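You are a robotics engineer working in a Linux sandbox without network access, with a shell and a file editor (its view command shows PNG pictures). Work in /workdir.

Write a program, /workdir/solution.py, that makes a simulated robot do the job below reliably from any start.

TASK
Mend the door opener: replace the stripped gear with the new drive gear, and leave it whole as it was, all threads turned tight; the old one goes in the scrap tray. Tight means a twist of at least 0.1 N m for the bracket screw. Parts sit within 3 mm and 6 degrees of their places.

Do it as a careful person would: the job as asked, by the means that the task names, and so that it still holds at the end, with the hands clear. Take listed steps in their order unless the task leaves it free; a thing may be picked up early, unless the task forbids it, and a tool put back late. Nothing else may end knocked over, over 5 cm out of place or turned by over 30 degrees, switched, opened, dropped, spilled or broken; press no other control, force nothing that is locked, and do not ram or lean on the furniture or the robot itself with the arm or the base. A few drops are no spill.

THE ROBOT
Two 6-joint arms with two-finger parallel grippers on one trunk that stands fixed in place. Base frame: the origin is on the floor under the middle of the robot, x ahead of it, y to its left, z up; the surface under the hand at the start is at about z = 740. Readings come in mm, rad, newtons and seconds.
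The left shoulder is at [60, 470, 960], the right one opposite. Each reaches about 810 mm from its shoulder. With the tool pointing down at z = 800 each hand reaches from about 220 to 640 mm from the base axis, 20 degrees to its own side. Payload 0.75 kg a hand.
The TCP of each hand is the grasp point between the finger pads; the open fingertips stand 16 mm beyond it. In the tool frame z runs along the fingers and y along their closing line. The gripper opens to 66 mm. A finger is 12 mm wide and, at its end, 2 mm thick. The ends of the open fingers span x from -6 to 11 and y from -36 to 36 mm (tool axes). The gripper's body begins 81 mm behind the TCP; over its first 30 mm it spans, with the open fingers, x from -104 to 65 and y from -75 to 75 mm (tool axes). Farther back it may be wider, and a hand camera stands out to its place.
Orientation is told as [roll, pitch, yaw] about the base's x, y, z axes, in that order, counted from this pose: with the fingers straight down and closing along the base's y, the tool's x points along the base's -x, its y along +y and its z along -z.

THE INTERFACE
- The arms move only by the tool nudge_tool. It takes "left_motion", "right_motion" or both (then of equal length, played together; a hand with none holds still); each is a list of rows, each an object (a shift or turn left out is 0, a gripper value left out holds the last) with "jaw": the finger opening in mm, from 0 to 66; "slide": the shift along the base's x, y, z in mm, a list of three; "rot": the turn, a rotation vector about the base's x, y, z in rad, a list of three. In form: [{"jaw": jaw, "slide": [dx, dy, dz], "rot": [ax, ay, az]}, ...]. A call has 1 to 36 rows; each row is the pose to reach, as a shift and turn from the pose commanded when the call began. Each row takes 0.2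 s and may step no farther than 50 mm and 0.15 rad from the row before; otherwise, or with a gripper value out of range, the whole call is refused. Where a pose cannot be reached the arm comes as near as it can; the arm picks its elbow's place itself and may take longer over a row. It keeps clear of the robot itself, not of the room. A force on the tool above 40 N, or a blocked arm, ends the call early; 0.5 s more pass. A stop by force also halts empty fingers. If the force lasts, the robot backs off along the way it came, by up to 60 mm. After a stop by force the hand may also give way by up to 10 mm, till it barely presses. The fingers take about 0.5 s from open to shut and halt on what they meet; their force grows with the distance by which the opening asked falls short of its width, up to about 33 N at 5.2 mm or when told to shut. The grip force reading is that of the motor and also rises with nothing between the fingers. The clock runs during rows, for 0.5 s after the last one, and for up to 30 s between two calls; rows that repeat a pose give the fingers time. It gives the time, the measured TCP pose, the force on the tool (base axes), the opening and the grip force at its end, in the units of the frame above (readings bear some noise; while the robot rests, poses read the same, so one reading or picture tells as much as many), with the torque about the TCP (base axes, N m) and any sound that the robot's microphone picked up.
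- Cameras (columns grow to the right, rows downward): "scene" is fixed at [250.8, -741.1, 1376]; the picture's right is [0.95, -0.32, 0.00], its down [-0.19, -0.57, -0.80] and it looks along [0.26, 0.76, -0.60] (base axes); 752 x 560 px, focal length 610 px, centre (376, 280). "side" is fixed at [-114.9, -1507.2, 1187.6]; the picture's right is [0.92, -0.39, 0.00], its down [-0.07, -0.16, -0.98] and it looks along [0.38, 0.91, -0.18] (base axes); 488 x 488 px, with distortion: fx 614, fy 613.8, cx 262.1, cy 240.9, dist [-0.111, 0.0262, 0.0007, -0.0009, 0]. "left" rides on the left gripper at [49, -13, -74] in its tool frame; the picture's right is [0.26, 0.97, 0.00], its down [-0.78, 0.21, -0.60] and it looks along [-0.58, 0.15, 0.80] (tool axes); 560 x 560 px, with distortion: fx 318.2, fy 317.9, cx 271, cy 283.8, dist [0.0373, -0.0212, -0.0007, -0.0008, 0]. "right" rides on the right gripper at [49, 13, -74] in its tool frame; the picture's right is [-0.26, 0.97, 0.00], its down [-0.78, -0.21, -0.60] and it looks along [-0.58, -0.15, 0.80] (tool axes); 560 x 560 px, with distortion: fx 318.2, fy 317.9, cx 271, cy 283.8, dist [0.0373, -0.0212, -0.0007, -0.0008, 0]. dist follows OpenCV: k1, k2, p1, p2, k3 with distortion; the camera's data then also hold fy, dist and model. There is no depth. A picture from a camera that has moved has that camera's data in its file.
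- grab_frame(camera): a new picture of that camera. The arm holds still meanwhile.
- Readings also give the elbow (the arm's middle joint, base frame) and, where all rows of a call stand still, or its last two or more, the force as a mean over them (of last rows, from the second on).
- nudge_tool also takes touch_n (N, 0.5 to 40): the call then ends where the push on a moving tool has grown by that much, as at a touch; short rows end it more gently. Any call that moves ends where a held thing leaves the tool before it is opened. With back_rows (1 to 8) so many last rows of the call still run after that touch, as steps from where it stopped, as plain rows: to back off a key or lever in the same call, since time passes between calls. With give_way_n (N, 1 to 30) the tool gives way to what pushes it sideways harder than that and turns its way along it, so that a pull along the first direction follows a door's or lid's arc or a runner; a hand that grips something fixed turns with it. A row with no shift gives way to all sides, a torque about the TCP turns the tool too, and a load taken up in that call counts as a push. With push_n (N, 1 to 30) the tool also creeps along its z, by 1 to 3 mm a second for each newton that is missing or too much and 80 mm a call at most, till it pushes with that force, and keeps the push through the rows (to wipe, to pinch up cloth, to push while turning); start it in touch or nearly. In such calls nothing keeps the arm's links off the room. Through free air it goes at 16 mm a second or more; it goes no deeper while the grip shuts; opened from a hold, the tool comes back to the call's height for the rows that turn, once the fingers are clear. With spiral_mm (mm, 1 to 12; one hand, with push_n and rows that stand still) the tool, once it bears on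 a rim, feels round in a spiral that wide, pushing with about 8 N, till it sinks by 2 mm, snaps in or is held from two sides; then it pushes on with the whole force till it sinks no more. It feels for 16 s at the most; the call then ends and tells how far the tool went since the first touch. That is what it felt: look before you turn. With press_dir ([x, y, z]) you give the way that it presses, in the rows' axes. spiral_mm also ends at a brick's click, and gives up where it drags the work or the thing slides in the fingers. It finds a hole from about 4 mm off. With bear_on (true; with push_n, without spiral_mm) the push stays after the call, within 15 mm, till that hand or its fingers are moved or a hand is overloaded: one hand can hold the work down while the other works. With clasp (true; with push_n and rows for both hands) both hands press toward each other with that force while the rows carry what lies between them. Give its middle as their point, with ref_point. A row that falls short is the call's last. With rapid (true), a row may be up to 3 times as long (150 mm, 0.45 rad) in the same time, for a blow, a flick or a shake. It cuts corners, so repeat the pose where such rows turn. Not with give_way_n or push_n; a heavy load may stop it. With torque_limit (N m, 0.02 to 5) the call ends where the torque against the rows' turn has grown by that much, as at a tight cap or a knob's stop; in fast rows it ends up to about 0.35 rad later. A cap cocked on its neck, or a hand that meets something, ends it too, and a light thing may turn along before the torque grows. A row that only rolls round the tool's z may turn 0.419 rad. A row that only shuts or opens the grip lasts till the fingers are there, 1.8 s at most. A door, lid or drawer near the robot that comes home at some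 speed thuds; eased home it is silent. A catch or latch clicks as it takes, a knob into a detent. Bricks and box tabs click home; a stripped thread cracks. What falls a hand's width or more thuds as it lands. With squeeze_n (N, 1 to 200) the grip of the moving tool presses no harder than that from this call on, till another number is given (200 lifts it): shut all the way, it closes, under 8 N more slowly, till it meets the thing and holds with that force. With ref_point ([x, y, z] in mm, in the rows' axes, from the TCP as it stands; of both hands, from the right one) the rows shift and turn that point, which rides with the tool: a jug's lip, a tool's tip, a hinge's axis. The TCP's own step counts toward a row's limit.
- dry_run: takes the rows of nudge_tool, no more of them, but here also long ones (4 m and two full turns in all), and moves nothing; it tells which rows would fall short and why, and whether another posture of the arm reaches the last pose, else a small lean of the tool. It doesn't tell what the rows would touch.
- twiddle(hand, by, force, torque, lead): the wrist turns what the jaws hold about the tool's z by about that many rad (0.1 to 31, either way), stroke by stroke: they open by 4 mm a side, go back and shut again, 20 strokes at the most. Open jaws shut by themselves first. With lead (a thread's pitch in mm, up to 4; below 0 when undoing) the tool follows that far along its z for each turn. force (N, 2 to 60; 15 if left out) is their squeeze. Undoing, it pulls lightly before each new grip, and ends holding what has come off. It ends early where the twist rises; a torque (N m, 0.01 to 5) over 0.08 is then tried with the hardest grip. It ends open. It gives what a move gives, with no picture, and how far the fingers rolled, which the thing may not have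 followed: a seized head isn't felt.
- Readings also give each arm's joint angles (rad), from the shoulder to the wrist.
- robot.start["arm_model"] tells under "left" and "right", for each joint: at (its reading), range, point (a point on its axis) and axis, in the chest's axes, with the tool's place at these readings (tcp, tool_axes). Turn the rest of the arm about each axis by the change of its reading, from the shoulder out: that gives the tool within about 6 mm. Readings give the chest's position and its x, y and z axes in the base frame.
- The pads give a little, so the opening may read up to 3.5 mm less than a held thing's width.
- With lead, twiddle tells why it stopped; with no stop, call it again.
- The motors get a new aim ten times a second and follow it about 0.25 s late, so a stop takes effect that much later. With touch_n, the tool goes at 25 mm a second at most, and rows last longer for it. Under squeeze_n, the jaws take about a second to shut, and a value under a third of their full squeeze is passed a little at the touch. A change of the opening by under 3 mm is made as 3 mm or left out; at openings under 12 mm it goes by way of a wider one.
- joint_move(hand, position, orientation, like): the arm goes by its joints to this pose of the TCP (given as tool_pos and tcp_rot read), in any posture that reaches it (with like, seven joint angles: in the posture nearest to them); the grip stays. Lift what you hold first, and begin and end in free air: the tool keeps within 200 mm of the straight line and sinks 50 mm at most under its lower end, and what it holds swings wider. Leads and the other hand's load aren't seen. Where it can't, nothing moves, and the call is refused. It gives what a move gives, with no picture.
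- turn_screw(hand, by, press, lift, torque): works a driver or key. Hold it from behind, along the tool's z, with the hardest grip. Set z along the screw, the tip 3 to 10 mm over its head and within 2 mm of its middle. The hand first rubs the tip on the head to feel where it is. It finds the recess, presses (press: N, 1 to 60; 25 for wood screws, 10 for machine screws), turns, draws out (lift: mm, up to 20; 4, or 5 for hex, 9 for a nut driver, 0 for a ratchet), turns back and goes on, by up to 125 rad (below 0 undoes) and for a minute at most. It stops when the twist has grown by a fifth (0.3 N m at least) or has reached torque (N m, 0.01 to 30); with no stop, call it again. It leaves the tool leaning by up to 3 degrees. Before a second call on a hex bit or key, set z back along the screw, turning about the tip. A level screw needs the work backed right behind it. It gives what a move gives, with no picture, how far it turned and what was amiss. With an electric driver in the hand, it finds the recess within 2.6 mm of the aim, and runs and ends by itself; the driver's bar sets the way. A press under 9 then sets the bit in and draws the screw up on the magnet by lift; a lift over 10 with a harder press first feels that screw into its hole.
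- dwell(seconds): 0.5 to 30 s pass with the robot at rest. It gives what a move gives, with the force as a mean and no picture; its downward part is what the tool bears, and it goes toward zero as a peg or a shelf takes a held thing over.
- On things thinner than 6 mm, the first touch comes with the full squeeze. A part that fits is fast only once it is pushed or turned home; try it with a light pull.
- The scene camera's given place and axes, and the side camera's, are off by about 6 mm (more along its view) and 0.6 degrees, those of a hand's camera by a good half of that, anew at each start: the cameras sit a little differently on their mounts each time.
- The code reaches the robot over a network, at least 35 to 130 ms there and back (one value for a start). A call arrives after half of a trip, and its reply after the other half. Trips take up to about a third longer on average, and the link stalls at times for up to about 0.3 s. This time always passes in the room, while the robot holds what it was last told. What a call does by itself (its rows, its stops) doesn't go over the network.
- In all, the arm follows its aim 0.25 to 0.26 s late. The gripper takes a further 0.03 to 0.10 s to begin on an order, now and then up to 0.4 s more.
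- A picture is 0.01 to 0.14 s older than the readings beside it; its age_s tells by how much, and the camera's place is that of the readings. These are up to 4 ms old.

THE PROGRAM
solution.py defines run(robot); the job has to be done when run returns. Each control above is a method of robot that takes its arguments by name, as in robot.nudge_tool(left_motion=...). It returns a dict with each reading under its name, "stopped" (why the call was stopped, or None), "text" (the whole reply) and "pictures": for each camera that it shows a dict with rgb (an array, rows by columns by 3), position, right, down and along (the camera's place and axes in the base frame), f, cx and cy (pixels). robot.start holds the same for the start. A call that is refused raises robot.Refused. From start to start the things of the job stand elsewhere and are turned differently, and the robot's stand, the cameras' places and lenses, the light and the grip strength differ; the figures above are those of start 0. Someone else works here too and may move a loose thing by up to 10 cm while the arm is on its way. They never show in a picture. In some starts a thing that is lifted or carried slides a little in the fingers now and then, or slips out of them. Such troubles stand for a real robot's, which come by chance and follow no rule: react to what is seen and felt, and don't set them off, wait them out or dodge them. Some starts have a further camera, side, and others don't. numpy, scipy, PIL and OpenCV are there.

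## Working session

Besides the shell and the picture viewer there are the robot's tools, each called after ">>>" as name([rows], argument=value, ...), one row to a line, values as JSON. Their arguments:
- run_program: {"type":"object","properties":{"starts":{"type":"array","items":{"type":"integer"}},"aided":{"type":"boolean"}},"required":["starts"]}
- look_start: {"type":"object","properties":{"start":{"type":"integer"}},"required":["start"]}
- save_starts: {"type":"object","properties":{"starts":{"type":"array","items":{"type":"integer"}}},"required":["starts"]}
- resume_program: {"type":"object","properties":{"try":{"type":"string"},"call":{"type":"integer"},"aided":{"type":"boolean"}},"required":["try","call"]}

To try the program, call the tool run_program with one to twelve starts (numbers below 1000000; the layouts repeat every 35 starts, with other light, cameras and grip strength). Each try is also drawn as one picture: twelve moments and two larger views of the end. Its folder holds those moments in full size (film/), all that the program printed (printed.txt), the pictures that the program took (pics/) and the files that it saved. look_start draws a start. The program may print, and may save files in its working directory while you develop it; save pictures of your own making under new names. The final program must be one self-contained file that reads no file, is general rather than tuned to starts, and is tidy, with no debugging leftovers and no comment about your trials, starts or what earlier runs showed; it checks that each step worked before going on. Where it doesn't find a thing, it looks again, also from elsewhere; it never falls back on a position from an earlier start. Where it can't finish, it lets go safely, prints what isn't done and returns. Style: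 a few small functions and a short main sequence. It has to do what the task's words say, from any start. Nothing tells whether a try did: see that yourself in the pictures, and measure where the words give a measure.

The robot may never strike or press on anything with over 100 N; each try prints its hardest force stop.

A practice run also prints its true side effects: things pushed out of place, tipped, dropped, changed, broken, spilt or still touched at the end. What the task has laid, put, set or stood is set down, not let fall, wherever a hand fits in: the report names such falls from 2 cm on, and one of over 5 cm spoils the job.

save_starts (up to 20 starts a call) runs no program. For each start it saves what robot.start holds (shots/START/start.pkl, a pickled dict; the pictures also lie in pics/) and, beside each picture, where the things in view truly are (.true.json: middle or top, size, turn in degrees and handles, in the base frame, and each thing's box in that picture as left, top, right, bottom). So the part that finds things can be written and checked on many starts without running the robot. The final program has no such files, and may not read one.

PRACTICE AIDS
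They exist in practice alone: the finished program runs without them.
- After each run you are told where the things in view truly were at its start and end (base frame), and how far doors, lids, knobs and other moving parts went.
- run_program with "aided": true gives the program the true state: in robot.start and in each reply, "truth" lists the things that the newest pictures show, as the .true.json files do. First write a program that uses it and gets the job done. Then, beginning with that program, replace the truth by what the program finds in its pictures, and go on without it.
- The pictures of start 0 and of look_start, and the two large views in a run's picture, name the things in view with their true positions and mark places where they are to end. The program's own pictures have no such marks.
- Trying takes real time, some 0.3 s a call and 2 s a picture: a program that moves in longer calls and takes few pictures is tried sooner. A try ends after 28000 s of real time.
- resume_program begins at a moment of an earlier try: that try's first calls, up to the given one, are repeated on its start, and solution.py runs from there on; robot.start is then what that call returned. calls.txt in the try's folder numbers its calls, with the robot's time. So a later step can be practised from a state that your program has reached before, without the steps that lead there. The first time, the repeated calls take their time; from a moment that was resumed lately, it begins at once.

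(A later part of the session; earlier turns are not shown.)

>>> run_program(starts=[1051,1019,1026,1037,1043,1047,1049,1050,1057,1031,1034,1052], aided=true)

```text
start 1051: the program ran to its end; ended at 1477 s after 953 calls; force stops 0; side effects: none; picture: runs/103_start1051/film.png
truly, at the start (base frame, mm): new drive gear middle [377.0, 179.0, 755.0], turned -69.0 degrees; bearing bracket middle [450.0, -90.0, 818.0], turned -90.0 degrees; chain sprocket middle [450.0, -90.0, 833.0], turned -90.0 degrees; bracket screw middle [450.0, -32.0, 811.0], turned -90.0 degrees; bracket screw middle [450.0, -148.0, 811.0], turned -90.0 degrees; shaft cap middle [450.0, -90.0, 851.0], turned -90.0 degrees; stripped gear middle [450.0, -90.0, 789.0], turned -90.0 degrees; scrap tray inside top [601.0, -303.0, 744.0], turned 0.0 degrees; cross screwdriver middle [458.0, -364.0, 848.0], turned -91.0 degrees; screw block middle [437.0, -304.0, 775.0], turned -73.0 degrees
truly, at the end (base frame, mm): new drive gear middle [450.0, -91.0, 789.0], turned -123.0 degrees; bearing bracket middle [449.0, -90.0, 818.0], turned -90.0 degrees; chain sprocket middle [450.0, -90.0, 833.0], turned -98.0 degrees; shaft cap middle [450.0, -90.0, 851.0], turned -91.0 degrees; stripped gear middle [603.0, -302.0, 759.0], turned -76.0 degrees; scrap tray inside top [601.0, -303.0, 744.0], turned 0.0 degrees; cross screwdriver middle [453.0, -364.0, 848.0], turned -38.0 degrees; screw block middle [438.0, -304.0, 775.0], turned -73.0 degrees
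 953  1477 ## end 17 cpu 38.66

start 1019: the program ran to its end; ended at 1575 s after 973 calls; force stops 0; side effects: none; picture: runs/103_start1019/film.png
truly, at the start (base frame, mm): new drive gear middle [366.0, 326.0, 755.0], turned 27.0 degrees; bearing bracket middle [350.0, 60.0, 818.0], turned -90.0 degrees; chain sprocket middle [350.0, 60.0, 833.0], turned -90.0 degrees; bracket screw middle [350.0, 118.0, 811.0], turned -90.0 degrees; bracket screw middle [350.0, 2.0, 811.0], turned -90.0 degrees; shaft cap middle [350.0, 60.0, 851.0], turned -90.0 degrees; stripped gear middle [350.0, 60.0, 789.0], turned -90.0 degrees; scrap tray inside top [466.0, -116.0, 744.0], turned 13.0 degrees; cross screwdriver middle [315.0, -286.0, 848.0], turned -118.0 degrees; screw block middle [323.0, -224.0, 775.0], turned -100.0 degrees; scrap tray middle [466.0, -116.0, 754.0], turned -77.0 degrees; leaflet middle [698.0, 137.0, 873.0], turned -90.0 degrees
truly, at the end (base frame, mm): new drive gear middle [349.0, 60.0, 789.0], turned -29.0 degrees; bearing bracket middle [350.0, 59.0, 818.0], turned -91.0 degrees; chain sprocket middle [350.0, 60.0, 833.0], turned -90.0 degrees; bracket screw middle [350.0, 118.0, 811.0], turned -148.0 degrees; bracket screw middle [350.0, 2.0, 811.0], turned -111.0 degrees; shaft cap middle [350.0, 60.0, 851.0], turned -70.0 degrees; stripped gear middle [472.0, -119.0, 759.0], turned -130.0 degrees; scrap tray inside top [467.0, -116.0, 744.0], turned 13.0 degrees; cross screwdriver middle [309.0, -286.0, 848.0], turned -45.0 degrees; screw block middle [324.0, -223.0, 775.0], turned -100.0 degrees
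Trying again: the sprocket is not where it was.
Trying again: the new gear has moved.
 973  1575 ## end 17 cpu 40.84

start 1026: the program ran to its end; ended at 1569 s after 964 calls; force stops 0; side effects: none; picture: runs/103_start1026/film.png
truly, at the start (base frame, mm): new drive gear middle [670.0, 300.0, 755.0], turned -31.0 degrees; bearing bracket middle [450.0, -90.0, 818.0], turned -90.0 degrees; chain sprocket middle [450.0, -90.0, 833.0], turned -90.0 degrees; bracket screw middle [450.0, -32.0, 811.0], turned -90.0 degrees; bracket screw middle [450.0, -148.0, 811.0], turned -90.0 degrees; shaft cap middle [450.0, -90.0, 851.0], turned -90.0 degrees; stripped gear middle [450.0, -90.0, 789.0], turned -90.0 degrees; scrap tray inside top [519.0, -331.0, 744.0], turned -7.0 degrees; cross screwdriver middle [352.0, -446.0, 848.0], turned -130.0 degrees; screw block middle [373.0, -386.0, 775.0], turned -112.0 degrees; scrap tray middle [519.0, -331.0, 754.0], turned -97.0 degrees
truly, at the end (base frame, mm): new drive gear middle [450.0, -90.0, 789.0], turned -69.0 degrees; bearing bracket middle [450.0, -90.0, 818.0], turned -91.0 degrees; chain sprocket middle [450.0, -90.0, 833.0], turned -98.0 degrees; bracket screw middle [450.0, -148.0, 811.0], turned 147.0 degrees; shaft cap middle [450.0, -90.0, 851.0], turned -99.0 degrees; stripped gear middle [520.0, -333.0, 759.0], turned -158.0 degrees; scrap tray inside top [519.0, -331.0, 744.0], turned -7.0 degrees; cross screwdriver middle [352.0, -445.0, 848.0], turned -119.0 degrees; screw block middle [373.0, -386.0, 775.0], turned -112.0 degrees; scrap tray middle [519.0, -331.0, 754.0], turned -97.0 degrees
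Trying again: the new gear has moved.
 964  1569 ## end 17 cpu 45.50

start 1037: the program ran to its end; ended at 1522 s after 987 calls; force stops 0; side effects: none; picture: runs/103_start1037/film.png
truly, at the start (base frame, mm): new drive gear middle [487.0, 181.0, 755.0], turned -106.0 degrees; bearing bracket middle [450.0, -140.0, 818.0], turned -90.0 degrees; chain sprocket middle [450.0, -140.0, 833.0], turned -90.0 degrees; bracket screw middle [450.0, -82.0, 811.0], turned -90.0 degrees; bracket screw middle [450.0, -198.0, 811.0], turned -90.0 degrees; shaft cap middle [450.0, -140.0, 851.0], turned -90.0 degrees; stripped gear middle [450.0, -140.0, 789.0], turned -90.0 degrees; scrap tray inside top [562.0, -351.0, 744.0], turned -17.0 degrees; cross screwdriver middle [384.0, -501.0, 848.0], turned -78.0 degrees; screw block middle [349.0, -447.0, 775.0], turned -60.0 degrees; scrap tray middle [562.0, -351.0, 754.0], turned -107.0 degrees
truly, at the end (base frame, mm): new drive gear middle [450.0, -140.0, 789.0], turned 166.0 degrees; bearing bracket middle [450.0, -141.0, 818.0], turned -90.0 degrees; chain sprocket middle [450.0, -140.0, 833.0], turned -91.0 degrees; bracket screw middle [450.0, -82.0, 811.0], turned -110.0 degrees; bracket screw middle [450.0, -198.0, 811.0], turned -152.0 degrees; shaft cap middle [450.0, -140.0, 851.0], turned -91.0 degrees; stripped gear middle [564.0, -353.0, 759.0], turned -75.0 degrees; scrap tray inside top [562.0, -351.0, 744.0], turned -17.0 degrees; cross screwdriver middle [377.0, -503.0, 848.0], turned -24.0 degrees; screw block middle [349.0, -447.0, 775.0], turned -60.0 degrees; scrap tray middle [562.0, -351.0, 754.0], turned -107.0 degrees
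Trying again: the scrap tray has moved.
 987  1522 ## end 17 cpu 34.50

start 1043: the program ran to its end; ended at 308 s after 175 calls; force stops 0; side effects: none; picture: runs/103_start1043/film.png
truly, at the start (base frame, mm): new drive gear middle [504.0, 326.0, 755.0], turned -130.0 degrees; bearing bracket middle [450.0, -40.0, 818.0], turned -90.0 degrees; chain sprocket middle [450.0, -40.0, 833.0], turned -90.0 degrees; bracket screw middle [450.0, 18.0, 811.0], turned -90.0 degrees; bracket screw middle [450.0, -98.0, 811.0], turned -90.0 degrees; shaft cap middle [450.0, -40.0, 851.0], turned -90.0 degrees; stripped gear middle [450.0, -40.0, 789.0], turned -90.0 degrees; scrap tray inside top [551.0, -258.0, 744.0], turned 15.0 degrees; cross screwdriver middle [424.0, -420.0, 848.0], turned -81.0 degrees; screw block middle [393.0, -365.0, 775.0], turned -63.0 degrees; scrap tray middle [551.0, -258.0, 754.0], turned -75.0 degrees
truly, at the end (base frame, mm): new drive gear middle [504.0, 326.0, 755.0], turned -130.0 degrees; bearing bracket middle [450.0, -40.0, 818.0], turned -90.0 degrees; chain sprocket middle [321.0, -142.0, 748.0], turned 106.0 degrees; bracket screw middle [450.0, 18.0, 811.0], turned -90.0 degrees; bracket screw middle [450.0, -98.0, 811.0], turned -90.0 degrees; shaft cap middle [340.0, -36.0, 748.0], turned -82.0 degrees; stripped gear middle [450.0, -40.0, 789.0], turned -94.0 degrees; scrap tray inside top [551.0, -258.0, 744.0], turned 15.0 degrees; screw block middle [393.0, -365.0, 775.0], turned -63.0 degrees; scrap tray middle [551.0, -258.0, 754.0], turned -75.0 degrees
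Trying again: the right arm was stopped on its way.
Trying again: the sprocket has moved.
Trying again: the sprocket was not gripped well.
Trying again: the sprocket was not gripped well.
Trying again: the sprocket was not gripped well.
Trying again: the sprocket was not gripped well.
<run_path>.Failed: the sprocket was not gripped well
 175   308 ## FAILED in 2

start 1047: the program ran to its end; ended at 1584 s after 950 calls; force stops 0; side effects: none; picture: runs/103_start1047/film.png
truly, at the start (base frame, mm): new drive gear middle [612.0, 176.0, 755.0], turned 76.0 degrees; bearing bracket middle [450.0, 60.0, 818.0], turned -90.0 degrees; chain sprocket middle [450.0, 60.0, 833.0], turned -90.0 degrees; bracket screw middle [450.0, 118.0, 811.0], turned -90.0 degrees; bracket screw middle [450.0, 2.0, 811.0], turned -90.0 degrees; shaft cap middle [450.0, 60.0, 851.0], turned -90.0 degrees; stripped gear middle [450.0, 60.0, 789.0], turned -90.0 degrees; scrap tray inside top [674.0, -151.0, 744.0], turned -35.0 degrees; cross screwdriver middle [349.0, -235.0, 848.0], turned -121.0 degrees; screw block middle [360.0, -173.0, 775.0], turned -103.0 degrees; scrap tray middle [674.0, -151.0, 754.0], turned -125.0 degrees
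truly, at the end (base frame, mm): new drive gear middle [449.0, 60.0, 789.0], turned 38.0 degrees; bearing bracket middle [450.0, 61.0, 818.0], turned -89.0 degrees; chain sprocket middle [450.0, 60.0, 833.0], turned -85.0 degrees; bracket screw middle [450.0, 118.0, 811.0], turned -155.0 degrees; bracket screw middle [450.0, 2.0, 811.0], turned -136.0 degrees; shaft cap middle [450.0, 60.0, 851.0], turned -86.0 degrees; stripped gear middle [681.0, -153.0, 759.0], turned -116.0 degrees; scrap tray inside top [674.0, -151.0, 744.0], turned -35.0 degrees; cross screwdriver middle [343.0, -235.0, 848.0], turned -54.0 degrees; screw block middle [361.0, -173.0, 775.0], turned -103.0 degrees
 950  1584 ## end 17 cpu 42.99

start 1049: the program ran to its end; ended at 2101 s after 1392 calls; force stops 1, the hardest at 40 N; side effects: none; picture: runs/103_start1049/film.png
truly, at the start (base frame, mm): new drive gear middle [514.0, 344.0, 755.0], turned -29.0 degrees; bearing bracket middle [450.0, 60.0, 818.0], turned -90.0 degrees; chain sprocket middle [450.0, 60.0, 833.0], turned -90.0 degrees; bracket screw middle [450.0, 118.0, 811.0], turned -90.0 degrees; bracket screw middle [450.0, 2.0, 811.0], turned -90.0 degrees; shaft cap middle [450.0, 60.0, 851.0], turned -90.0 degrees; stripped gear middle [450.0, 60.0, 789.0], turned -90.0 degrees; scrap tray inside top [582.0, -211.0, 744.0], turned -14.0 degrees; cross screwdriver middle [389.0, -311.0, 848.0], turned -80.0 degrees; screw block middle [357.0, -257.0, 775.0], turned -62.0 degrees; scrap tray middle [582.0, -211.0, 754.0], turned -104.0 degrees
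truly, at the end (base frame, mm): new drive gear middle [450.0, 60.0, 789.0], turned -78.0 degrees; bearing bracket middle [450.0, 61.0, 818.0], turned -91.0 degrees; chain sprocket middle [450.0, 59.0, 833.0], turned -82.0 degrees; bracket screw middle [450.0, 118.0, 811.0], turned -89.0 degrees; bracket screw middle [450.0, 2.0, 811.0], turned 91.0 degrees; shaft cap middle [450.0, 60.0, 851.0], turned -88.0 degrees; stripped gear middle [567.0, -216.0, 759.0], turned -121.0 degrees; scrap tray inside top [582.0, -211.0, 744.0], turned -14.0 degrees; cross screwdriver middle [388.0, -315.0, 848.0], turned -94.0 degrees; screw block middle [356.0, -260.0, 775.0], turned -63.0 degrees
Trying again: the scrap tray has moved.
1392  2101 ## end 17 cpu 41.60

start 1050: the program ran to its end; ended at 1504 s after 945 calls; force stops 0; side effects: none; picture: runs/103_start1050/film.png
truly, at the start (base frame, mm): new drive gear middle [483.0, 324.0, 755.0], turned -6.0 degrees; bearing bracket middle [450.0, -40.0, 818.0], turned -90.0 degrees; chain sprocket middle [450.0, -40.0, 833.0], turned -90.0 degrees; bracket screw middle [450.0, 18.0, 811.0], turned -90.0 degrees; bracket screw middle [450.0, -98.0, 811.0], turned -90.0 degrees; shaft cap middle [450.0, -40.0, 851.0], turned -90.0 degrees; stripped gear middle [450.0, -40.0, 789.0], turned -90.0 degrees; scrap tray inside top [547.0, -323.0, 744.0], turned 4.0 degrees; cross screwdriver middle [424.0, -339.0, 848.0], turned -96.0 degrees; screw block middle [408.0, -278.0, 775.0], turned -78.0 degrees; scrap tray middle [547.0, -323.0, 754.0], turned -86.0 degrees
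truly, at the end (base frame, mm): new drive gear middle [450.0, -40.0, 789.0], turned -39.0 degrees; bearing bracket middle [450.0, -40.0, 818.0], turned -91.0 degrees; chain sprocket middle [450.0, -40.0, 833.0], turned -96.0 degrees; bracket screw middle [450.0, 18.0, 811.0], turned -120.0 degrees; bracket screw middle [450.0, -98.0, 811.0], turned -115.0 degrees; shaft cap middle [450.0, -40.0, 851.0], turned -96.0 degrees; stripped gear middle [549.0, -325.0, 759.0], turned -161.0 degrees; scrap tray inside top [547.0, -323.0, 744.0], turned 4.0 degrees; cross screwdriver middle [420.0, -337.0, 848.0], turned -68.0 degrees; screw block middle [408.0, -278.0, 775.0], turned -78.0 degrees; scrap tray middle [547.0, -323.0, 754.0], turned -86.0 degrees
 945  1504 ## end 17 cpu 36.53

start 1057: the program ran to its end; ended at 1502 s after 927 calls; force stops 0; side effects: none; picture: runs/103_start1057/film.png
truly, at the start (base frame, mm): new drive gear middle [641.0, 381.0, 755.0], turned -109.0 degrees; bearing bracket middle [450.0, -40.0, 818.0], turned -90.0 degrees; chain sprocket middle [450.0, -40.0, 833.0], turned -90.0 degrees; bracket screw middle [450.0, 18.0, 811.0], turned -90.0 degrees; bracket screw middle [450.0, -98.0, 811.0], turned -90.0 degrees; shaft cap middle [450.0, -40.0, 851.0], turned -90.0 degrees; stripped gear middle [450.0, -40.0, 789.0], turned -90.0 degrees; scrap tray inside top [575.0, -323.0, 744.0], turned -16.0 degrees; cross screwdriver middle [345.0, -405.0, 848.0], turned -97.0 degrees; screw block middle [330.0, -343.0, 775.0], turned -79.0 degrees; leaflet middle [692.0, 30.0, 873.0], turned -89.0 degrees
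truly, at the end (base frame, mm): new drive gear middle [450.0, -41.0, 789.0], turned -152.0 degrees; bearing bracket middle [450.0, -40.0, 818.0], turned -91.0 degrees; chain sprocket middle [450.0, -40.0, 833.0], turned -100.0 degrees; bracket screw middle [450.0, 18.0, 811.0], turned -164.0 degrees; shaft cap middle [450.0, -40.0, 851.0], turned -93.0 degrees; stripped gear middle [579.0, -318.0, 759.0], turned -142.0 degrees; scrap tray inside top [575.0, -323.0, 744.0], turned -16.0 degrees; cross screwdriver middle [341.0, -403.0, 848.0], turned -62.0 degrees; screw block middle [330.0, -344.0, 775.0], turned -79.0 degrees; scrap tray middle [575.0, -323.0, 754.0], turned -106.0 degrees
 927  1502 ## end 17 cpu 36.01

start 1031: the program ran to its end; ended at 1537 s after 942 calls; force stops 0; side effects: none; picture: runs/103_start1031/film.png
truly, at the start (base frame, mm): new drive gear middle [462.0, 263.0, 755.0], turned -57.0 degrees; bearing bracket middle [400.0, 10.0, 818.0], turned -90.0 degrees; chain sprocket middle [400.0, 10.0, 833.0], turned -90.0 degrees; bracket screw middle [400.0, 68.0, 811.0], turned -90.0 degrees; bracket screw middle [400.0, -48.0, 811.0], turned -90.0 degrees; shaft cap middle [400.0, 10.0, 851.0], turned -90.0 degrees; stripped gear middle [400.0, 10.0, 789.0], turned -90.0 degrees; scrap tray inside top [435.0, -196.0, 744.0], turned 2.0 degrees; cross screwdriver middle [327.0, -304.0, 848.0], turned -99.0 degrees; screw block middle [313.0, -242.0, 775.0], turned -81.0 degrees; scrap tray middle [435.0, -196.0, 754.0], turned -88.0 degrees; leaflet middle [751.0, 4.0, 873.0], turned -102.0 degrees
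truly, at the end (base frame, mm): new drive gear middle [400.0, 10.0, 789.0], turned -82.0 degrees; bearing bracket middle [400.0, 11.0, 818.0], turned -91.0 degrees; chain sprocket middle [400.0, 9.0, 833.0], turned -90.0 degrees; bracket screw middle [400.0, 68.0, 811.0], turned 175.0 degrees; bracket screw middle [400.0, -48.0, 811.0], turned -102.0 degrees; shaft cap middle [400.0, 10.0, 851.0], turned -90.0 degrees; stripped gear middle [434.0, -193.0, 759.0], turned -151.0 degrees; scrap tray inside top [435.0, -195.0, 744.0], turned 2.0 degrees; cross screwdriver middle [322.0, -309.0, 848.0], turned -21.0 degrees; screw block middle [314.0, -243.0, 775.0], turned -80.0 degrees; scrap tray middle [435.0, -195.0, 754.0], turned -88.0 degrees
 942  1537 ## end 17 cpu 39.02

start 1034: the program ran to its end; ended at 1551 s after 929 calls; force stops 0; side effects: none; picture: runs/103_start1034/film.png
truly, at the start (base frame, mm): new drive gear middle [603.0, 188.0, 755.0], turned 148.0 degrees; bearing bracket middle [450.0, 60.0, 818.0], turned -90.0 degrees; chain sprocket middle [450.0, 60.0, 833.0], turned -90.0 degrees; bracket screw middle [450.0, 118.0, 811.0], turned -90.0 degrees; bracket screw middle [450.0, 2.0, 811.0], turned -90.0 degrees; shaft cap middle [450.0, 60.0, 851.0], turned -90.0 degrees; stripped gear middle [450.0, 60.0, 789.0], turned -90.0 degrees; scrap tray inside top [586.0, -123.0, 744.0], turned -8.0 degrees; cross screwdriver middle [447.0, -215.0, 848.0], turned -94.0 degrees; screw block middle [428.0, -154.0, 775.0], turned -76.0 degrees; scrap tray middle [586.0, -123.0, 754.0], turned -98.0 degrees
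truly, at the end (base frame, mm): new drive gear middle [450.0, 60.0, 789.0], turned 150.0 degrees; bearing bracket middle [449.0, 60.0, 818.0], turned -90.0 degrees; chain sprocket middle [450.0, 60.0, 833.0], turned -84.0 degrees; bracket screw middle [450.0, 118.0, 811.0], turned -159.0 degrees; bracket screw middle [450.0, 2.0, 811.0], turned -175.0 degrees; shaft cap middle [450.0, 60.0, 851.0], turned -89.0 degrees; stripped gear middle [585.0, -129.0, 759.0], turned -147.0 degrees; scrap tray inside top [586.0, -123.0, 744.0], turned -8.0 degrees; cross screwdriver middle [447.0, -215.0, 848.0], turned -80.0 degrees; screw block middle [429.0, -154.0, 775.0], turned -75.0 degrees
Trying again: the scrap tray has moved.
 929  1551 ## end 17 cpu 34.10

start 1052: the program ran to its end; ended at 1770 s after 1071 calls; force stops 0; side effects: none; picture: runs/103_start1052/film.png
truly, at the start (base frame, mm): new drive gear middle [603.0, 124.0, 755.0], turned 151.0 degrees; bearing bracket middle [450.0, 60.0, 818.0], turned -90.0 degrees; chain sprocket middle [450.0, 60.0, 833.0], turned -90.0 degrees; bracket screw middle [450.0, 118.0, 811.0], turned -90.0 degrees; bracket screw middle [450.0, 2.0, 811.0], turned -90.0 degrees; shaft cap middle [450.0, 60.0, 851.0], turned -90.0 degrees; stripped gear middle [450.0, 60.0, 789.0], turned -90.0 degrees; scrap tray inside top [627.0, -147.0, 744.0], turned 11.0 degrees; cross screwdriver middle [332.0, -287.0, 848.0], turned -124.0 degrees; screw block middle [346.0, -225.0, 775.0], turned -106.0 degrees; scrap tray middle [627.0, -147.0, 754.0], turned -79.0 degrees
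truly, at the end (base frame, mm): new drive gear middle [450.0, 60.0, 789.0], turned 151.0 degrees; bearing bracket middle [450.0, 61.0, 818.0], turned -91.0 degrees; chain sprocket middle [450.0, 60.0, 833.0], turned -84.0 degrees; bracket screw middle [450.0, 118.0, 811.0], turned 165.0 degrees; bracket screw middle [450.0, 2.0, 811.0], turned -135.0 degrees; shaft cap middle [450.0, 60.0, 851.0], turned -85.0 degrees; stripped gear middle [636.0, -141.0, 759.0], turned -113.0 degrees; scrap tray inside top [627.0, -147.0, 744.0], turned 11.0 degrees; cross screwdriver middle [328.0, -283.0, 848.0], turned -71.0 degrees; screw block middle [347.0, -225.0, 775.0], turned -105.0 degrees
Trying again: the left screw is not in its hole.
Trying again: the left screw is not in its hole.
1071  1770 ## end 17 cpu 39.04
```

```bash
cd /workdir/runs; grep -h " edge " 103_*/say.txt; sed -n '/## 2 /,$p' 103_start1043/say.txt | grep -v "   ease\|    land" | cut -c1-210 | head -90
```

```text
  22    43 edge 172.00 358 opener 357.88
  22    46 edge 242.00 606 opener 444.18
  27    61 edge 202.00 454 opener 402.38
  22    48 edge 258.00 616 opener 458.54
  22    43 edge 266.00 640 opener 466.18
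  32    60 edge 252.00 622 opener 452.31
  30    60 edge 254.00 614 opener 450.56
  27    55 edge 246.00 626 opener 448.63
  22    46 edge 252.00 602 opener 451.83
  25    50 edge 258.00 616 opener 460.51
  22    47 edge 250.00 628 opener 451.36
  26    59 edge 250.00 608 opener 452.57
  65   108 ## 2 take off the sprocket
  65   108 free spot sprocket 47.81 [ 306. -136.  740.]
  65   108 choose sprocket right cost 14.38 tilt 8.02 [452. -33. 825.] 0.00 43 [ 306. -136.  740.] 0.00 51
  66   112   route right [344. -31. 798.] [array([360., -32., 852.]), array([377., -32., 881.]), array([402., -32., 902.]), array([436., -33., 905.]), array([444., -33., 904.]), array([453., -33., 895.])] [453.
  75   124   locate right [-0.11 -0.04 -0.04] [-0.12  0.06 -0.08] 0.91 [0.19 0.24 0.21]
  75   124 spot on shaft sprocket [-0.8   0.33  0.9 ] [ 0.    0.01 -0.  ] 0.86
  75   124    * chain sprocket [450.0, -40.0, 833.0] -90.00 0
  79   131 pinched sprocket [-0.18  1.    0.94] 22.5 [4.4 4.6 1.8]
  85   143   route right [452. -33. 901.] [array([452., -33., 909.]), array([443., -39., 911.]), array([409., -63., 909.]), array([392., -75., 896.])] [ 306. -136.  792.]
  88   148 STOPPED stopped in row 7 (right hand): the held thing left the tool; the commanded pose is now the measured one [412.78 -58.58 911.33] 0.0
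  89   149 MISSED the right arm was stopped on its way
  92   153   route right [412. -59. 936.] [] [453. -33. 908.]
  95   157   locate right [0.19 0.14 0.13] [ 0.03 -0.05  0.03] 0.82 [0.19 0.21 0.23]
  95   157 spot on shaft sprocket [0.19 0.16 0.14] [-0. -0. -0.] 0.19
  95   157    * chain sprocket [321.0, -142.0, 748.0] 106.00 180
  97   158   locate right [ 0.08 -0.01 -0.05] [-0.01 -0.01  0.01] 0.81 [0.19 0.2  0.22]
  97   158 aslant sprocket [449.59 -33.1  846.14] 27.02 0.29
  99   160 find sprocket [ 299.16 -147.51  788.55] 0.71
  99   160   route right [453. -33. 908.] [] [ 391.  -78. 1030.]
 102   165   locate right [-0.58 -0.41  0.08] [ 0.13 -0.04  0.16] 0.92 [0.74 0.64 0.46]
 102   165 free spot sprocket 34.70 [ 390. -196.  740.]
 102   165 choose sprocket right cost 0.00 tilt 0.00 [ 299. -148.  790.] 0.00 63 [ 390. -196.  740.] -0.00 26
 103   169   route right [ 388.  -79. 1034.] [] [ 300. -146.  852.]
 106   175   locate right [-0.8  -2.34  1.05] [ 0.01  0.1  -0.22] 0.71 [0.4  0.67 0.68]
 106   175 spot sprocket [11.41  3.6  -8.33] [ -0.17   0.01 -90.  ] 0.37
 106   175    * chain sprocket [321.0, -142.0, 748.0] 106.00 180
 106   175 aslant sprocket [ 320.61 -137.99  757.77] 2.27 0.75
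 106   175 MISSED the sprocket has moved
 106   175   route right [ 300. -145.  858.] [] [ 391.  -78. 1030.]
 109   182   locate right [-0.04  0.76 -0.9 ] [ 0.01 -0.17  0.22] 0.90 [0.82 0.63 0.44]
 109   182 free spot sprocket 35.41 [ 306. -136.  740.]
 109   182 choose sprocket right cost 1.98 tilt 0.00 [ 321. -138.  758.] 0.01 30 [ 306. -136.  740.] 0.00 44
 110   185   route right [ 391.  -78. 1028.] [] [ 323. -136.  819.]
 113   191   locate right [ 0.37 -2.28 -0.2 ] [-0.02 -0.07 -0.13] 0.59 [0.35 0.79 0.46]
 113   191 spot sprocket [ 1.42 -0.9  -2.14] [-0.22 -0.33  0.02] 0.75
 113   191    * chain sprocket [321.0, -142.0, 748.0] 106.00 180
 113   191 aslant sprocket [ 322.19 -138.8   754.98] 0.90 0.75
 117   198 pinched sprocket [ 0.52 -0.79  1.58] 0.0 [-1.2 -1.9  2.5]
 119   201 MISSED the sprocket was not gripped well
 119   201   route right [ 324. -139.  819.] [] [ 391.  -78. 1030.]
 122   207   locate right [-1.25  0.46  0.34] [0.06 0.14 0.13] 0.90 [0.82 0.64 0.45]
 122   207 free spot sprocket 33.43 [ 306. -136.  740.]
 122   207 choose sprocket right cost 0.00 tilt 0.00 [ 322. -139.  756.] -0.00 33 [ 306. -136.  740.] 0.00 46
 123   211   route right [ 389.  -78. 1028.] [] [ 323. -137.  817.]
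 126   217   locate right [1.12 1.48 1.17] [-0.21  0.61 -0.34] 0.66 [0.37 0.47 0.48]
 126   217 spot sprocket [-0.69  1.67  0.74] [ 0.01  0.04 28.64] 0.79
 126   217    * chain sprocket [321.0, -142.0, 748.0] 106.00 180
 133   227 pinched sprocket [0.93 0.74 0.75] 0.0 [ 3.7  4.  -0.3]
 135   230 MISSED the sprocket was not gripped well
 135   230   route right [ 323. -137.  819.] [] [ 391.  -78. 1030.]
 138   236   locate right [ 1.5   0.76 -1.43] [ 0.05 -0.63  0.03] 0.86 [0.84 0.63 0.44]
 138   236 free spot sprocket 33.43 [ 306. -136.  740.]
 138   236 choose sprocket right cost 0.00 tilt 0.00 [ 321. -137.  756.] 0.00 34 [ 306. -136.  740.] 0.00 46
 139   240   route right [ 392.  -78. 1024.] [] [ 323. -136.  818.]
 142   246   locate right [-1.04 -0.45  1.54] [-0.18  0.71 -0.38] 0.64 [0.37 0.51 0.49]
 142   246 spot sprocket [-0.07  0.23  0.17] [ 0.01  0.12 14.4 ] 0.77
 142   246    * chain sprocket [321.0, -142.0, 748.0] 106.00 180
 148   255 pinched sprocket [0.76 0.25 0.58] 0.0 [ 0.6  1.2 -0.2]
 150   258 MISSED the sprocket was not gripped well
 150   258   route right [ 322. -138.  818.] [] [ 391.  -78. 1030.]
 153   264   locate right [ 1.55  0.51 -1.58] [ 0.09 -0.71 -0.14] 0.85 [0.87 0.66 0.45]
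 153   264 free spot sprocket 33.43 [ 306. -136.  740.]
 153   264 choose sprocket right cost 0.00 tilt 0.00 [ 321. -137.  757.] 0.00 34 [ 306. -136.  740.] 0.00 46
 154   268   route right [ 391.  -79. 1024.] [] [ 323. -135.  818.]
 157   274   locate right [-1.27 -0.5   1.46] [-0.16  0.61 -0.3 ] 0.66 [0.39 0.46 0.51]
 157   274 spot sprocket [-0.05  0.11 -0.08] [-0.02  0.16 -0.  ] 0.77
 157   274    * chain sprocket [321.0, -142.0, 748.0] 106.00 180
 160   279 pinched sprocket [ 0.1  -0.89  0.75] 0.0 [0.4 0.2 2.2]
 162   283 MISSED the sprocket was not gripped well
 162   283   route right [ 322. -138.  819.] [] [ 391.  -78. 1030.]
 165   288   locate right [ 1.67  0.78 -1.58] [ 0.06 -0.73  0.03] 0.85 [0.86 0.63 0.44]
 165   288 free spot sprocket 33.43 [ 306. -136.  740.]
 165   288 choose sprocket right cost 0.00 tilt 0.00 [ 321. -137.  756.] -0.00 34 [ 306. -136.  740.] 0.00 46
 166   293   route right [ 393.  -78. 1024.] [] [ 322. -135.  818.]
 169   299   locate right [-1.15 -0.65  1.36] [-0.11  0.62 -0.34] 0.65 [0.37 0.44 0.48]
 169   299 spot sprocket [-0.    0.05  0.12] [-0.06  0.12 -0.  ] 0.77
 169   299    * chain sprocket [321.0, -142.0, 748.0] 106.00 180
 173   305 pinched sprocket [1.12 0.47 0.17] 0.0 [ 3.3  4.5 -0.3]
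 175   308 MISSED the sprocket was not gripped well
 175   308 Traceback (most recent call last):
  File "solution.py", line 1584, in attempt
    return action(bench, *arguments)
  File "solution.py", line 1530, in park
    move(bench, part, resting_place(bench, part, *riders))
    ~~~~^^^^^^^^^^^^^^^^^^^^^^^^^^^^^^^^^^^^^^^^^^^^^^^^^^
  File "solution.py", line 1197, in move
    take(arm, part, grip, start)
    ~~~~^^^^^^^^^^^^^^^^^^^^^^^^
  File "solution.py", line 1100, in take
    raise Missed(f'the {part.name} was not gripped well')
```

```bash
cd /workdir/dev; cat v2.py; cat sm.py; python3 sm.py 103 | cut -c1-250
```

```text
"""v2.py run:start:call ... whole pictures with all known outlines"""
from nt import *
ims=[]; th=make_things(); cache={}
for a in sys.argv[1:]:
    r,s,n=map(int,a.split(':')); d=rundir(r,s)
    cache[d]=load(d,range(n,n+12))
    v=[v for v in cache[d] if v.n>=n][0]; im=bgr(v)
    for k,(T,held) in v.things.items():
        if T is None and held is not None and v.tool is not None: T=v.tool@held
        if T is not None and th[k].edges is not None: draw(v,th[k].edges[::2],T,im,(0,255,0) if k!='opener' else (255,255,0))
    ims.append(label(cv2.resize(im,(480,480*im.shape[0]//im.shape[1]),interpolation=cv2.INTER_AREA),f'{s}:{v.n}'))
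sheet(ims,min(len(ims),4),'/workdir/dev/a.png')
"""sm.py run : summary of troubles"""
import sys,glob,re,itertools
for r in sys.argv[1:]:
  r,*only=r.split(':')
  for d in sorted(glob.glob(f'/workdir/runs/{int(r):03d}_*')):
    if only and d.split('start')[-1] not in only: continue
    L=open(d+'/say.txt').read().splitlines(); step=''; out=[]; rocks={}; sweeps=0; lost=0
    for l in L:
        w=l.split()
        if len(w)<3: continue
        if w[2]=='##': step=w[3]
        if w[2]=='rock': rocks[step]=rocks.get(step,0)+1
        if w[2]=='lean': sweeps+=1
        if w[2]=='STOPPED' and 'left the tool' in l and step in ('9','10'): continue
        if w[2]=='MISSED': out.append((step,w[0],' '.join(w[3:])[:60]))
        if w[2]=='STOPPED': out.append((step,w[0],'SLIP' if 'left the tool' in l else 'FORCE' if 'force on' in l else 'STOP '+' '.join(w[3:])[:60]))
        if 'Failed' in w[0] or 'Error' in w[0]: out.append((step,'',l[:120].replace('<run_path>.','')))
    print(d.split('/')[-1],' '.join(L[-1].split()[2:5]),'rocks',' '.join(f'{k}:{v}' for k,v in rocks.items()),'sweeps',sweeps)
    t=[f'[{k[0]}] {g[0][1]} {k[1]}'+(f' x{len(g)}' if len(g)>1 else '') for k,g in ((k,list(g)) for k,g in itertools.groupby(out,lambda o:(o[0],o[2])))]
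    t and print('    '+'; '.join(t))
103_start1019 ## end 17 rocks 6:1 sweeps 3
    [5] 354 the sprocket is not where it was; [7] 413 the new gear has moved
103_start1026 ## end 17 rocks 5:1 sweeps 2
    [7] 406 the new gear has moved
103_start1031 ## end 17 rocks 5:1 sweeps 2
103_start1034 ## end 17 rocks  sweeps 2
    [6] 368 the scrap tray has moved
103_start1037 ## end 17 rocks  sweeps 2
    [6] 381 the scrap tray has moved
103_start1043 ## FAILED in rocks  sweeps 0
    [2] 88 SLIP; [2] 89 the right arm was stopped on its way; [2] 106 the sprocket has moved; [2] 119 the sprocket was not gripped well x5; [2]  Failed: the sprocket was not gripped well
103_start1047 ## end 17 rocks  sweeps 2
103_start1049 ## end 17 rocks 6:2 13:2 sweeps 12
    [4] 246 SLIP; [6] 419 the scrap tray has moved; [10] 772 FORCE
103_start1050 ## end 17 rocks 8:2 sweeps 2
103_start1051 ## end 17 rocks  sweeps 2
103_start1052 ## end 17 rocks 8:2 sweeps 2
    [8] 512 the left screw is not in its hole x2
103_start1057 ## end 17 rocks  sweeps 2
```

```bash
cd /workdir/runs; sed -n '/## 4 /,/## 5 /p;/## 10 /,/## 11 /p' 103_start1049/say.txt | grep -v "   ease\|    land\|route\|locate" | cut -c1-190 | head -120
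```

```text
 201   318 ## 4 undo the right screw
 212   336   head [ 0.03 -0.4   0.81] 1.00 True
 212   336    * bracket screw [450.0, 118.0, 817.0] -46.00 0
 212   336    * bracket screw [450.0, 2.0, 811.0] -90.00 0
 215   340   head [-0.   -0.13  0.39] 1.00 True
 215   340    * bracket screw [450.0, 118.0, 817.0] -46.00 0
 215   340    * bracket screw [450.0, 2.0, 811.0] -90.00 0
 227   358   stroke [-1.99  3.5   5.05] [-2.76  5.85  3.07] [4.5 7.7 3.7] 0.0
 234   365   head [-0.05 -0.35  0.71] 1.00 True
 234   365    * bracket screw [450.0, 118.0, 817.0] -46.00 0
 234   365    * bracket screw [450.0, 2.0, 811.0] -90.00 0
 237   368   head [-0.12 -0.14  0.35] 1.00 True
 237   368    * bracket screw [450.0, 118.0, 817.0] -46.00 0
 237   368    * bracket screw [450.0, 2.0, 811.0] -90.00 0
 246   382 STOPPED stopped in row 12 (right hand): the held thing left the tool; the commanded pose is now the measured one [444.67  -2.24 837.57] 0.0
 247   382   stroke [-0.11 -0.12  0.92] [-0.64  1.97  4.64] [-6.2 -7.8 -0.2] 0.0
 254   388   head [-0.01 -0.25  1.43] 1.00 True
 254   388    * bracket screw [450.0, 118.0, 817.0] -46.00 0
 254   388    * bracket screw [450.0, 2.0, 812.0] 119.00 0
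 257   392   head [-0.07 -0.08  1.13] 1.00 True
 257   392    * bracket screw [450.0, 118.0, 817.0] -46.00 0
 257   392    * bracket screw [450.0, 2.0, 812.0] 119.00 0
 265   405   stroke [-0.1  -0.44  0.6 ] [-0.17  0.29  2.96] [ 1.6  1.4 -1.6] 9.0
 274   420   stroke [-0.29 -0.96  0.08] [-0.91 -0.12  0.24] [0.2 0.2 7.9] 9.3
 283   436   stroke [-0.59 -1.4  -0.16] [-1.26 -0.14  0.24] [-4.3 -5.8  8.2] 9.3
 292   452   stroke [-0.5  -0.99 -0.02] [-0.5   0.44  0.14] [-0.1  0.6  8.1] 9.3
 297   457   head [-0.19 -0.    4.46] 1.00 True
 297   457    * bracket screw [450.0, 118.0, 817.0] -52.00 0
 297   457    * bracket screw [450.0, 2.0, 815.0] -39.00 0
 300   460   head [ 0.09 -0.15  4.97] 1.00 True
 300   460    * bracket screw [450.0, 118.0, 817.0] -52.00 0
 300   460    * bracket screw [450.0, 2.0, 815.0] -39.00 0
 315   483   stroke [ 0.14 -0.4   0.3 ] [-0.29  0.58  0.23] [-1.3 -2.1  6.2] 9.9
 326   501   stroke [ 0.02 -0.05  0.46] [0.69 1.22 0.45] [2.6 3.2 8.4] 9.9
 334   516   stroke [ 0.13 -0.06  0.21] [0.24 1.16 0.37] [0.6 0.8 7.3] 9.9
 344   533   stroke [ 0.   -0.12  0.26] [0.04 0.95 0.24] [-1.5 -2.7  7.4] 9.6
 349   539   head [0.35 0.33 5.67] 1.00 True
 349   539    * bracket screw [450.0, 118.0, 817.0] -36.00 0
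 349   539    * bracket screw [450.0, 2.0, 817.0] 141.00 0
 352   542   head [ 0.52 -0.27  6.66] 1.00 True
 352   542    * bracket screw [450.0, 118.0, 817.0] -36.00 0
 352   542    * bracket screw [450.0, 2.0, 817.0] 141.00 0
 352   542 ## 5 take off the bracket
 664  1042 ## 10 run in the left screw
 675  1058   head [-0.17  0.61  7.64] 1.00 True
 675  1058    * bracket screw [450.0, 118.0, 817.0] -47.00 0
 675  1058    * bracket screw [450.0, 2.0, 811.0] 119.00 0
 678  1062   head [-0.    0.61  7.52] 1.00 True
 678  1062    * bracket screw [450.0, 118.0, 817.0] -47.00 0
 678  1062    * bracket screw [450.0, 2.0, 811.0] 119.00 0
 690  1082   stroke [ 0.21 -0.57 -0.7 ] [ 0.91 -0.11 -0.53] [-5.   3.   6.5] 9.9
 699  1098   stroke [-0.04  0.22 -0.49] [-0.1  -0.03 -0.42] [-6.7  5.7  7.7] 9.9
 707  1112   stroke [-0.65  1.14 -0.59] [-0.82  0.3  -0.42] [-2.7  2.1 12.8] 10.2
 715  1128   stroke [ 0.09 -0.26 -0.29] [ 0.85 -0.41 -0.63] [-3.8  3.9  5.4] 9.9
 720  1134   head [-0.04 -0.43  2.98] 1.00 True
 720  1134    * bracket screw [450.0, 118.0, 814.0] -179.00 0
 720  1134    * bracket screw [450.0, 2.0, 811.0] 119.00 0
 723  1138   head [-0.07 -0.16  2.53] 1.00 True
 723  1138    * bracket screw [450.0, 118.0, 814.0] -179.00 0
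 723  1138    * bracket screw [450.0, 2.0, 811.0] 119.00 0
 736  1159   stroke [-0.62  0.59 -0.72] [-0.65  0.11 -0.85] [-4.4  3.6  9.2] 9.9
 745  1175   stroke [-0.3   0.73 -0.81] [-0.43  0.16 -0.95] [-2.9  2.6 14. ] 9.9
 755  1190   stroke [ 0.03 -0.02 -0.72] [-0.61 -0.6  -0.67] [-2.7  2.1  7. ] 10.2
 756  1192   stroke [ 0.03 -0.02 -0.72] [-1.33  1.03 -0.86] [-1.2  0.3 12.9] 10.2
 757  1194   stroke [ 0.03 -0.02 -0.72] [-0.21 -0.8  -0.8 ] [-1.8  1.3  8.5] 10.5
 758  1195   stroke [ 0.03 -0.02 -0.72] [-1.87  0.55 -0.84] [-10.    8.2   6.4] 10.2
 768  1211   stroke [ 0.22 -0.08 -0.71] [-2.06 -1.97 -0.96] [-5.3  3.5  7.5] 10.2
 769  1212   stroke [ 0.22 -0.08 -0.71] [-1.68  1.53 -0.74] [-9.6 10.   8.8] 10.2
 770  1214   stroke [ 0.22 -0.08 -0.71] [-1.67 -3.49 -0.74] [-6.9  4.5  7.7] 10.2
 771  1216   stroke [ 0.22 -0.08 -0.71] [-8.69  2.58 -0.93] [-17.4  14.1  18.1] 6.8
 772  1217 STOPPED stopped in row 1 (left hand): the force on the tool passed its limit at 40 N (the readings are from after the stop); the commanded pose is now the measured one [438.57 111
 779  1225   head [-0.26 -0.61  0.72] 1.00 True
 779  1225    * bracket screw [450.0, 118.0, 811.0] -53.00 0
 779  1225    * bracket screw [450.0, 2.0, 811.0] 119.00 0
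 782  1228   head [-0.03 -0.17 -0.24] 1.00 True
 782  1228    * bracket screw [450.0, 118.0, 811.0] -53.00 0
 782  1228    * bracket screw [450.0, 2.0, 811.0] 119.00 0
 782  1228 ## 11 tighten the right screw
```

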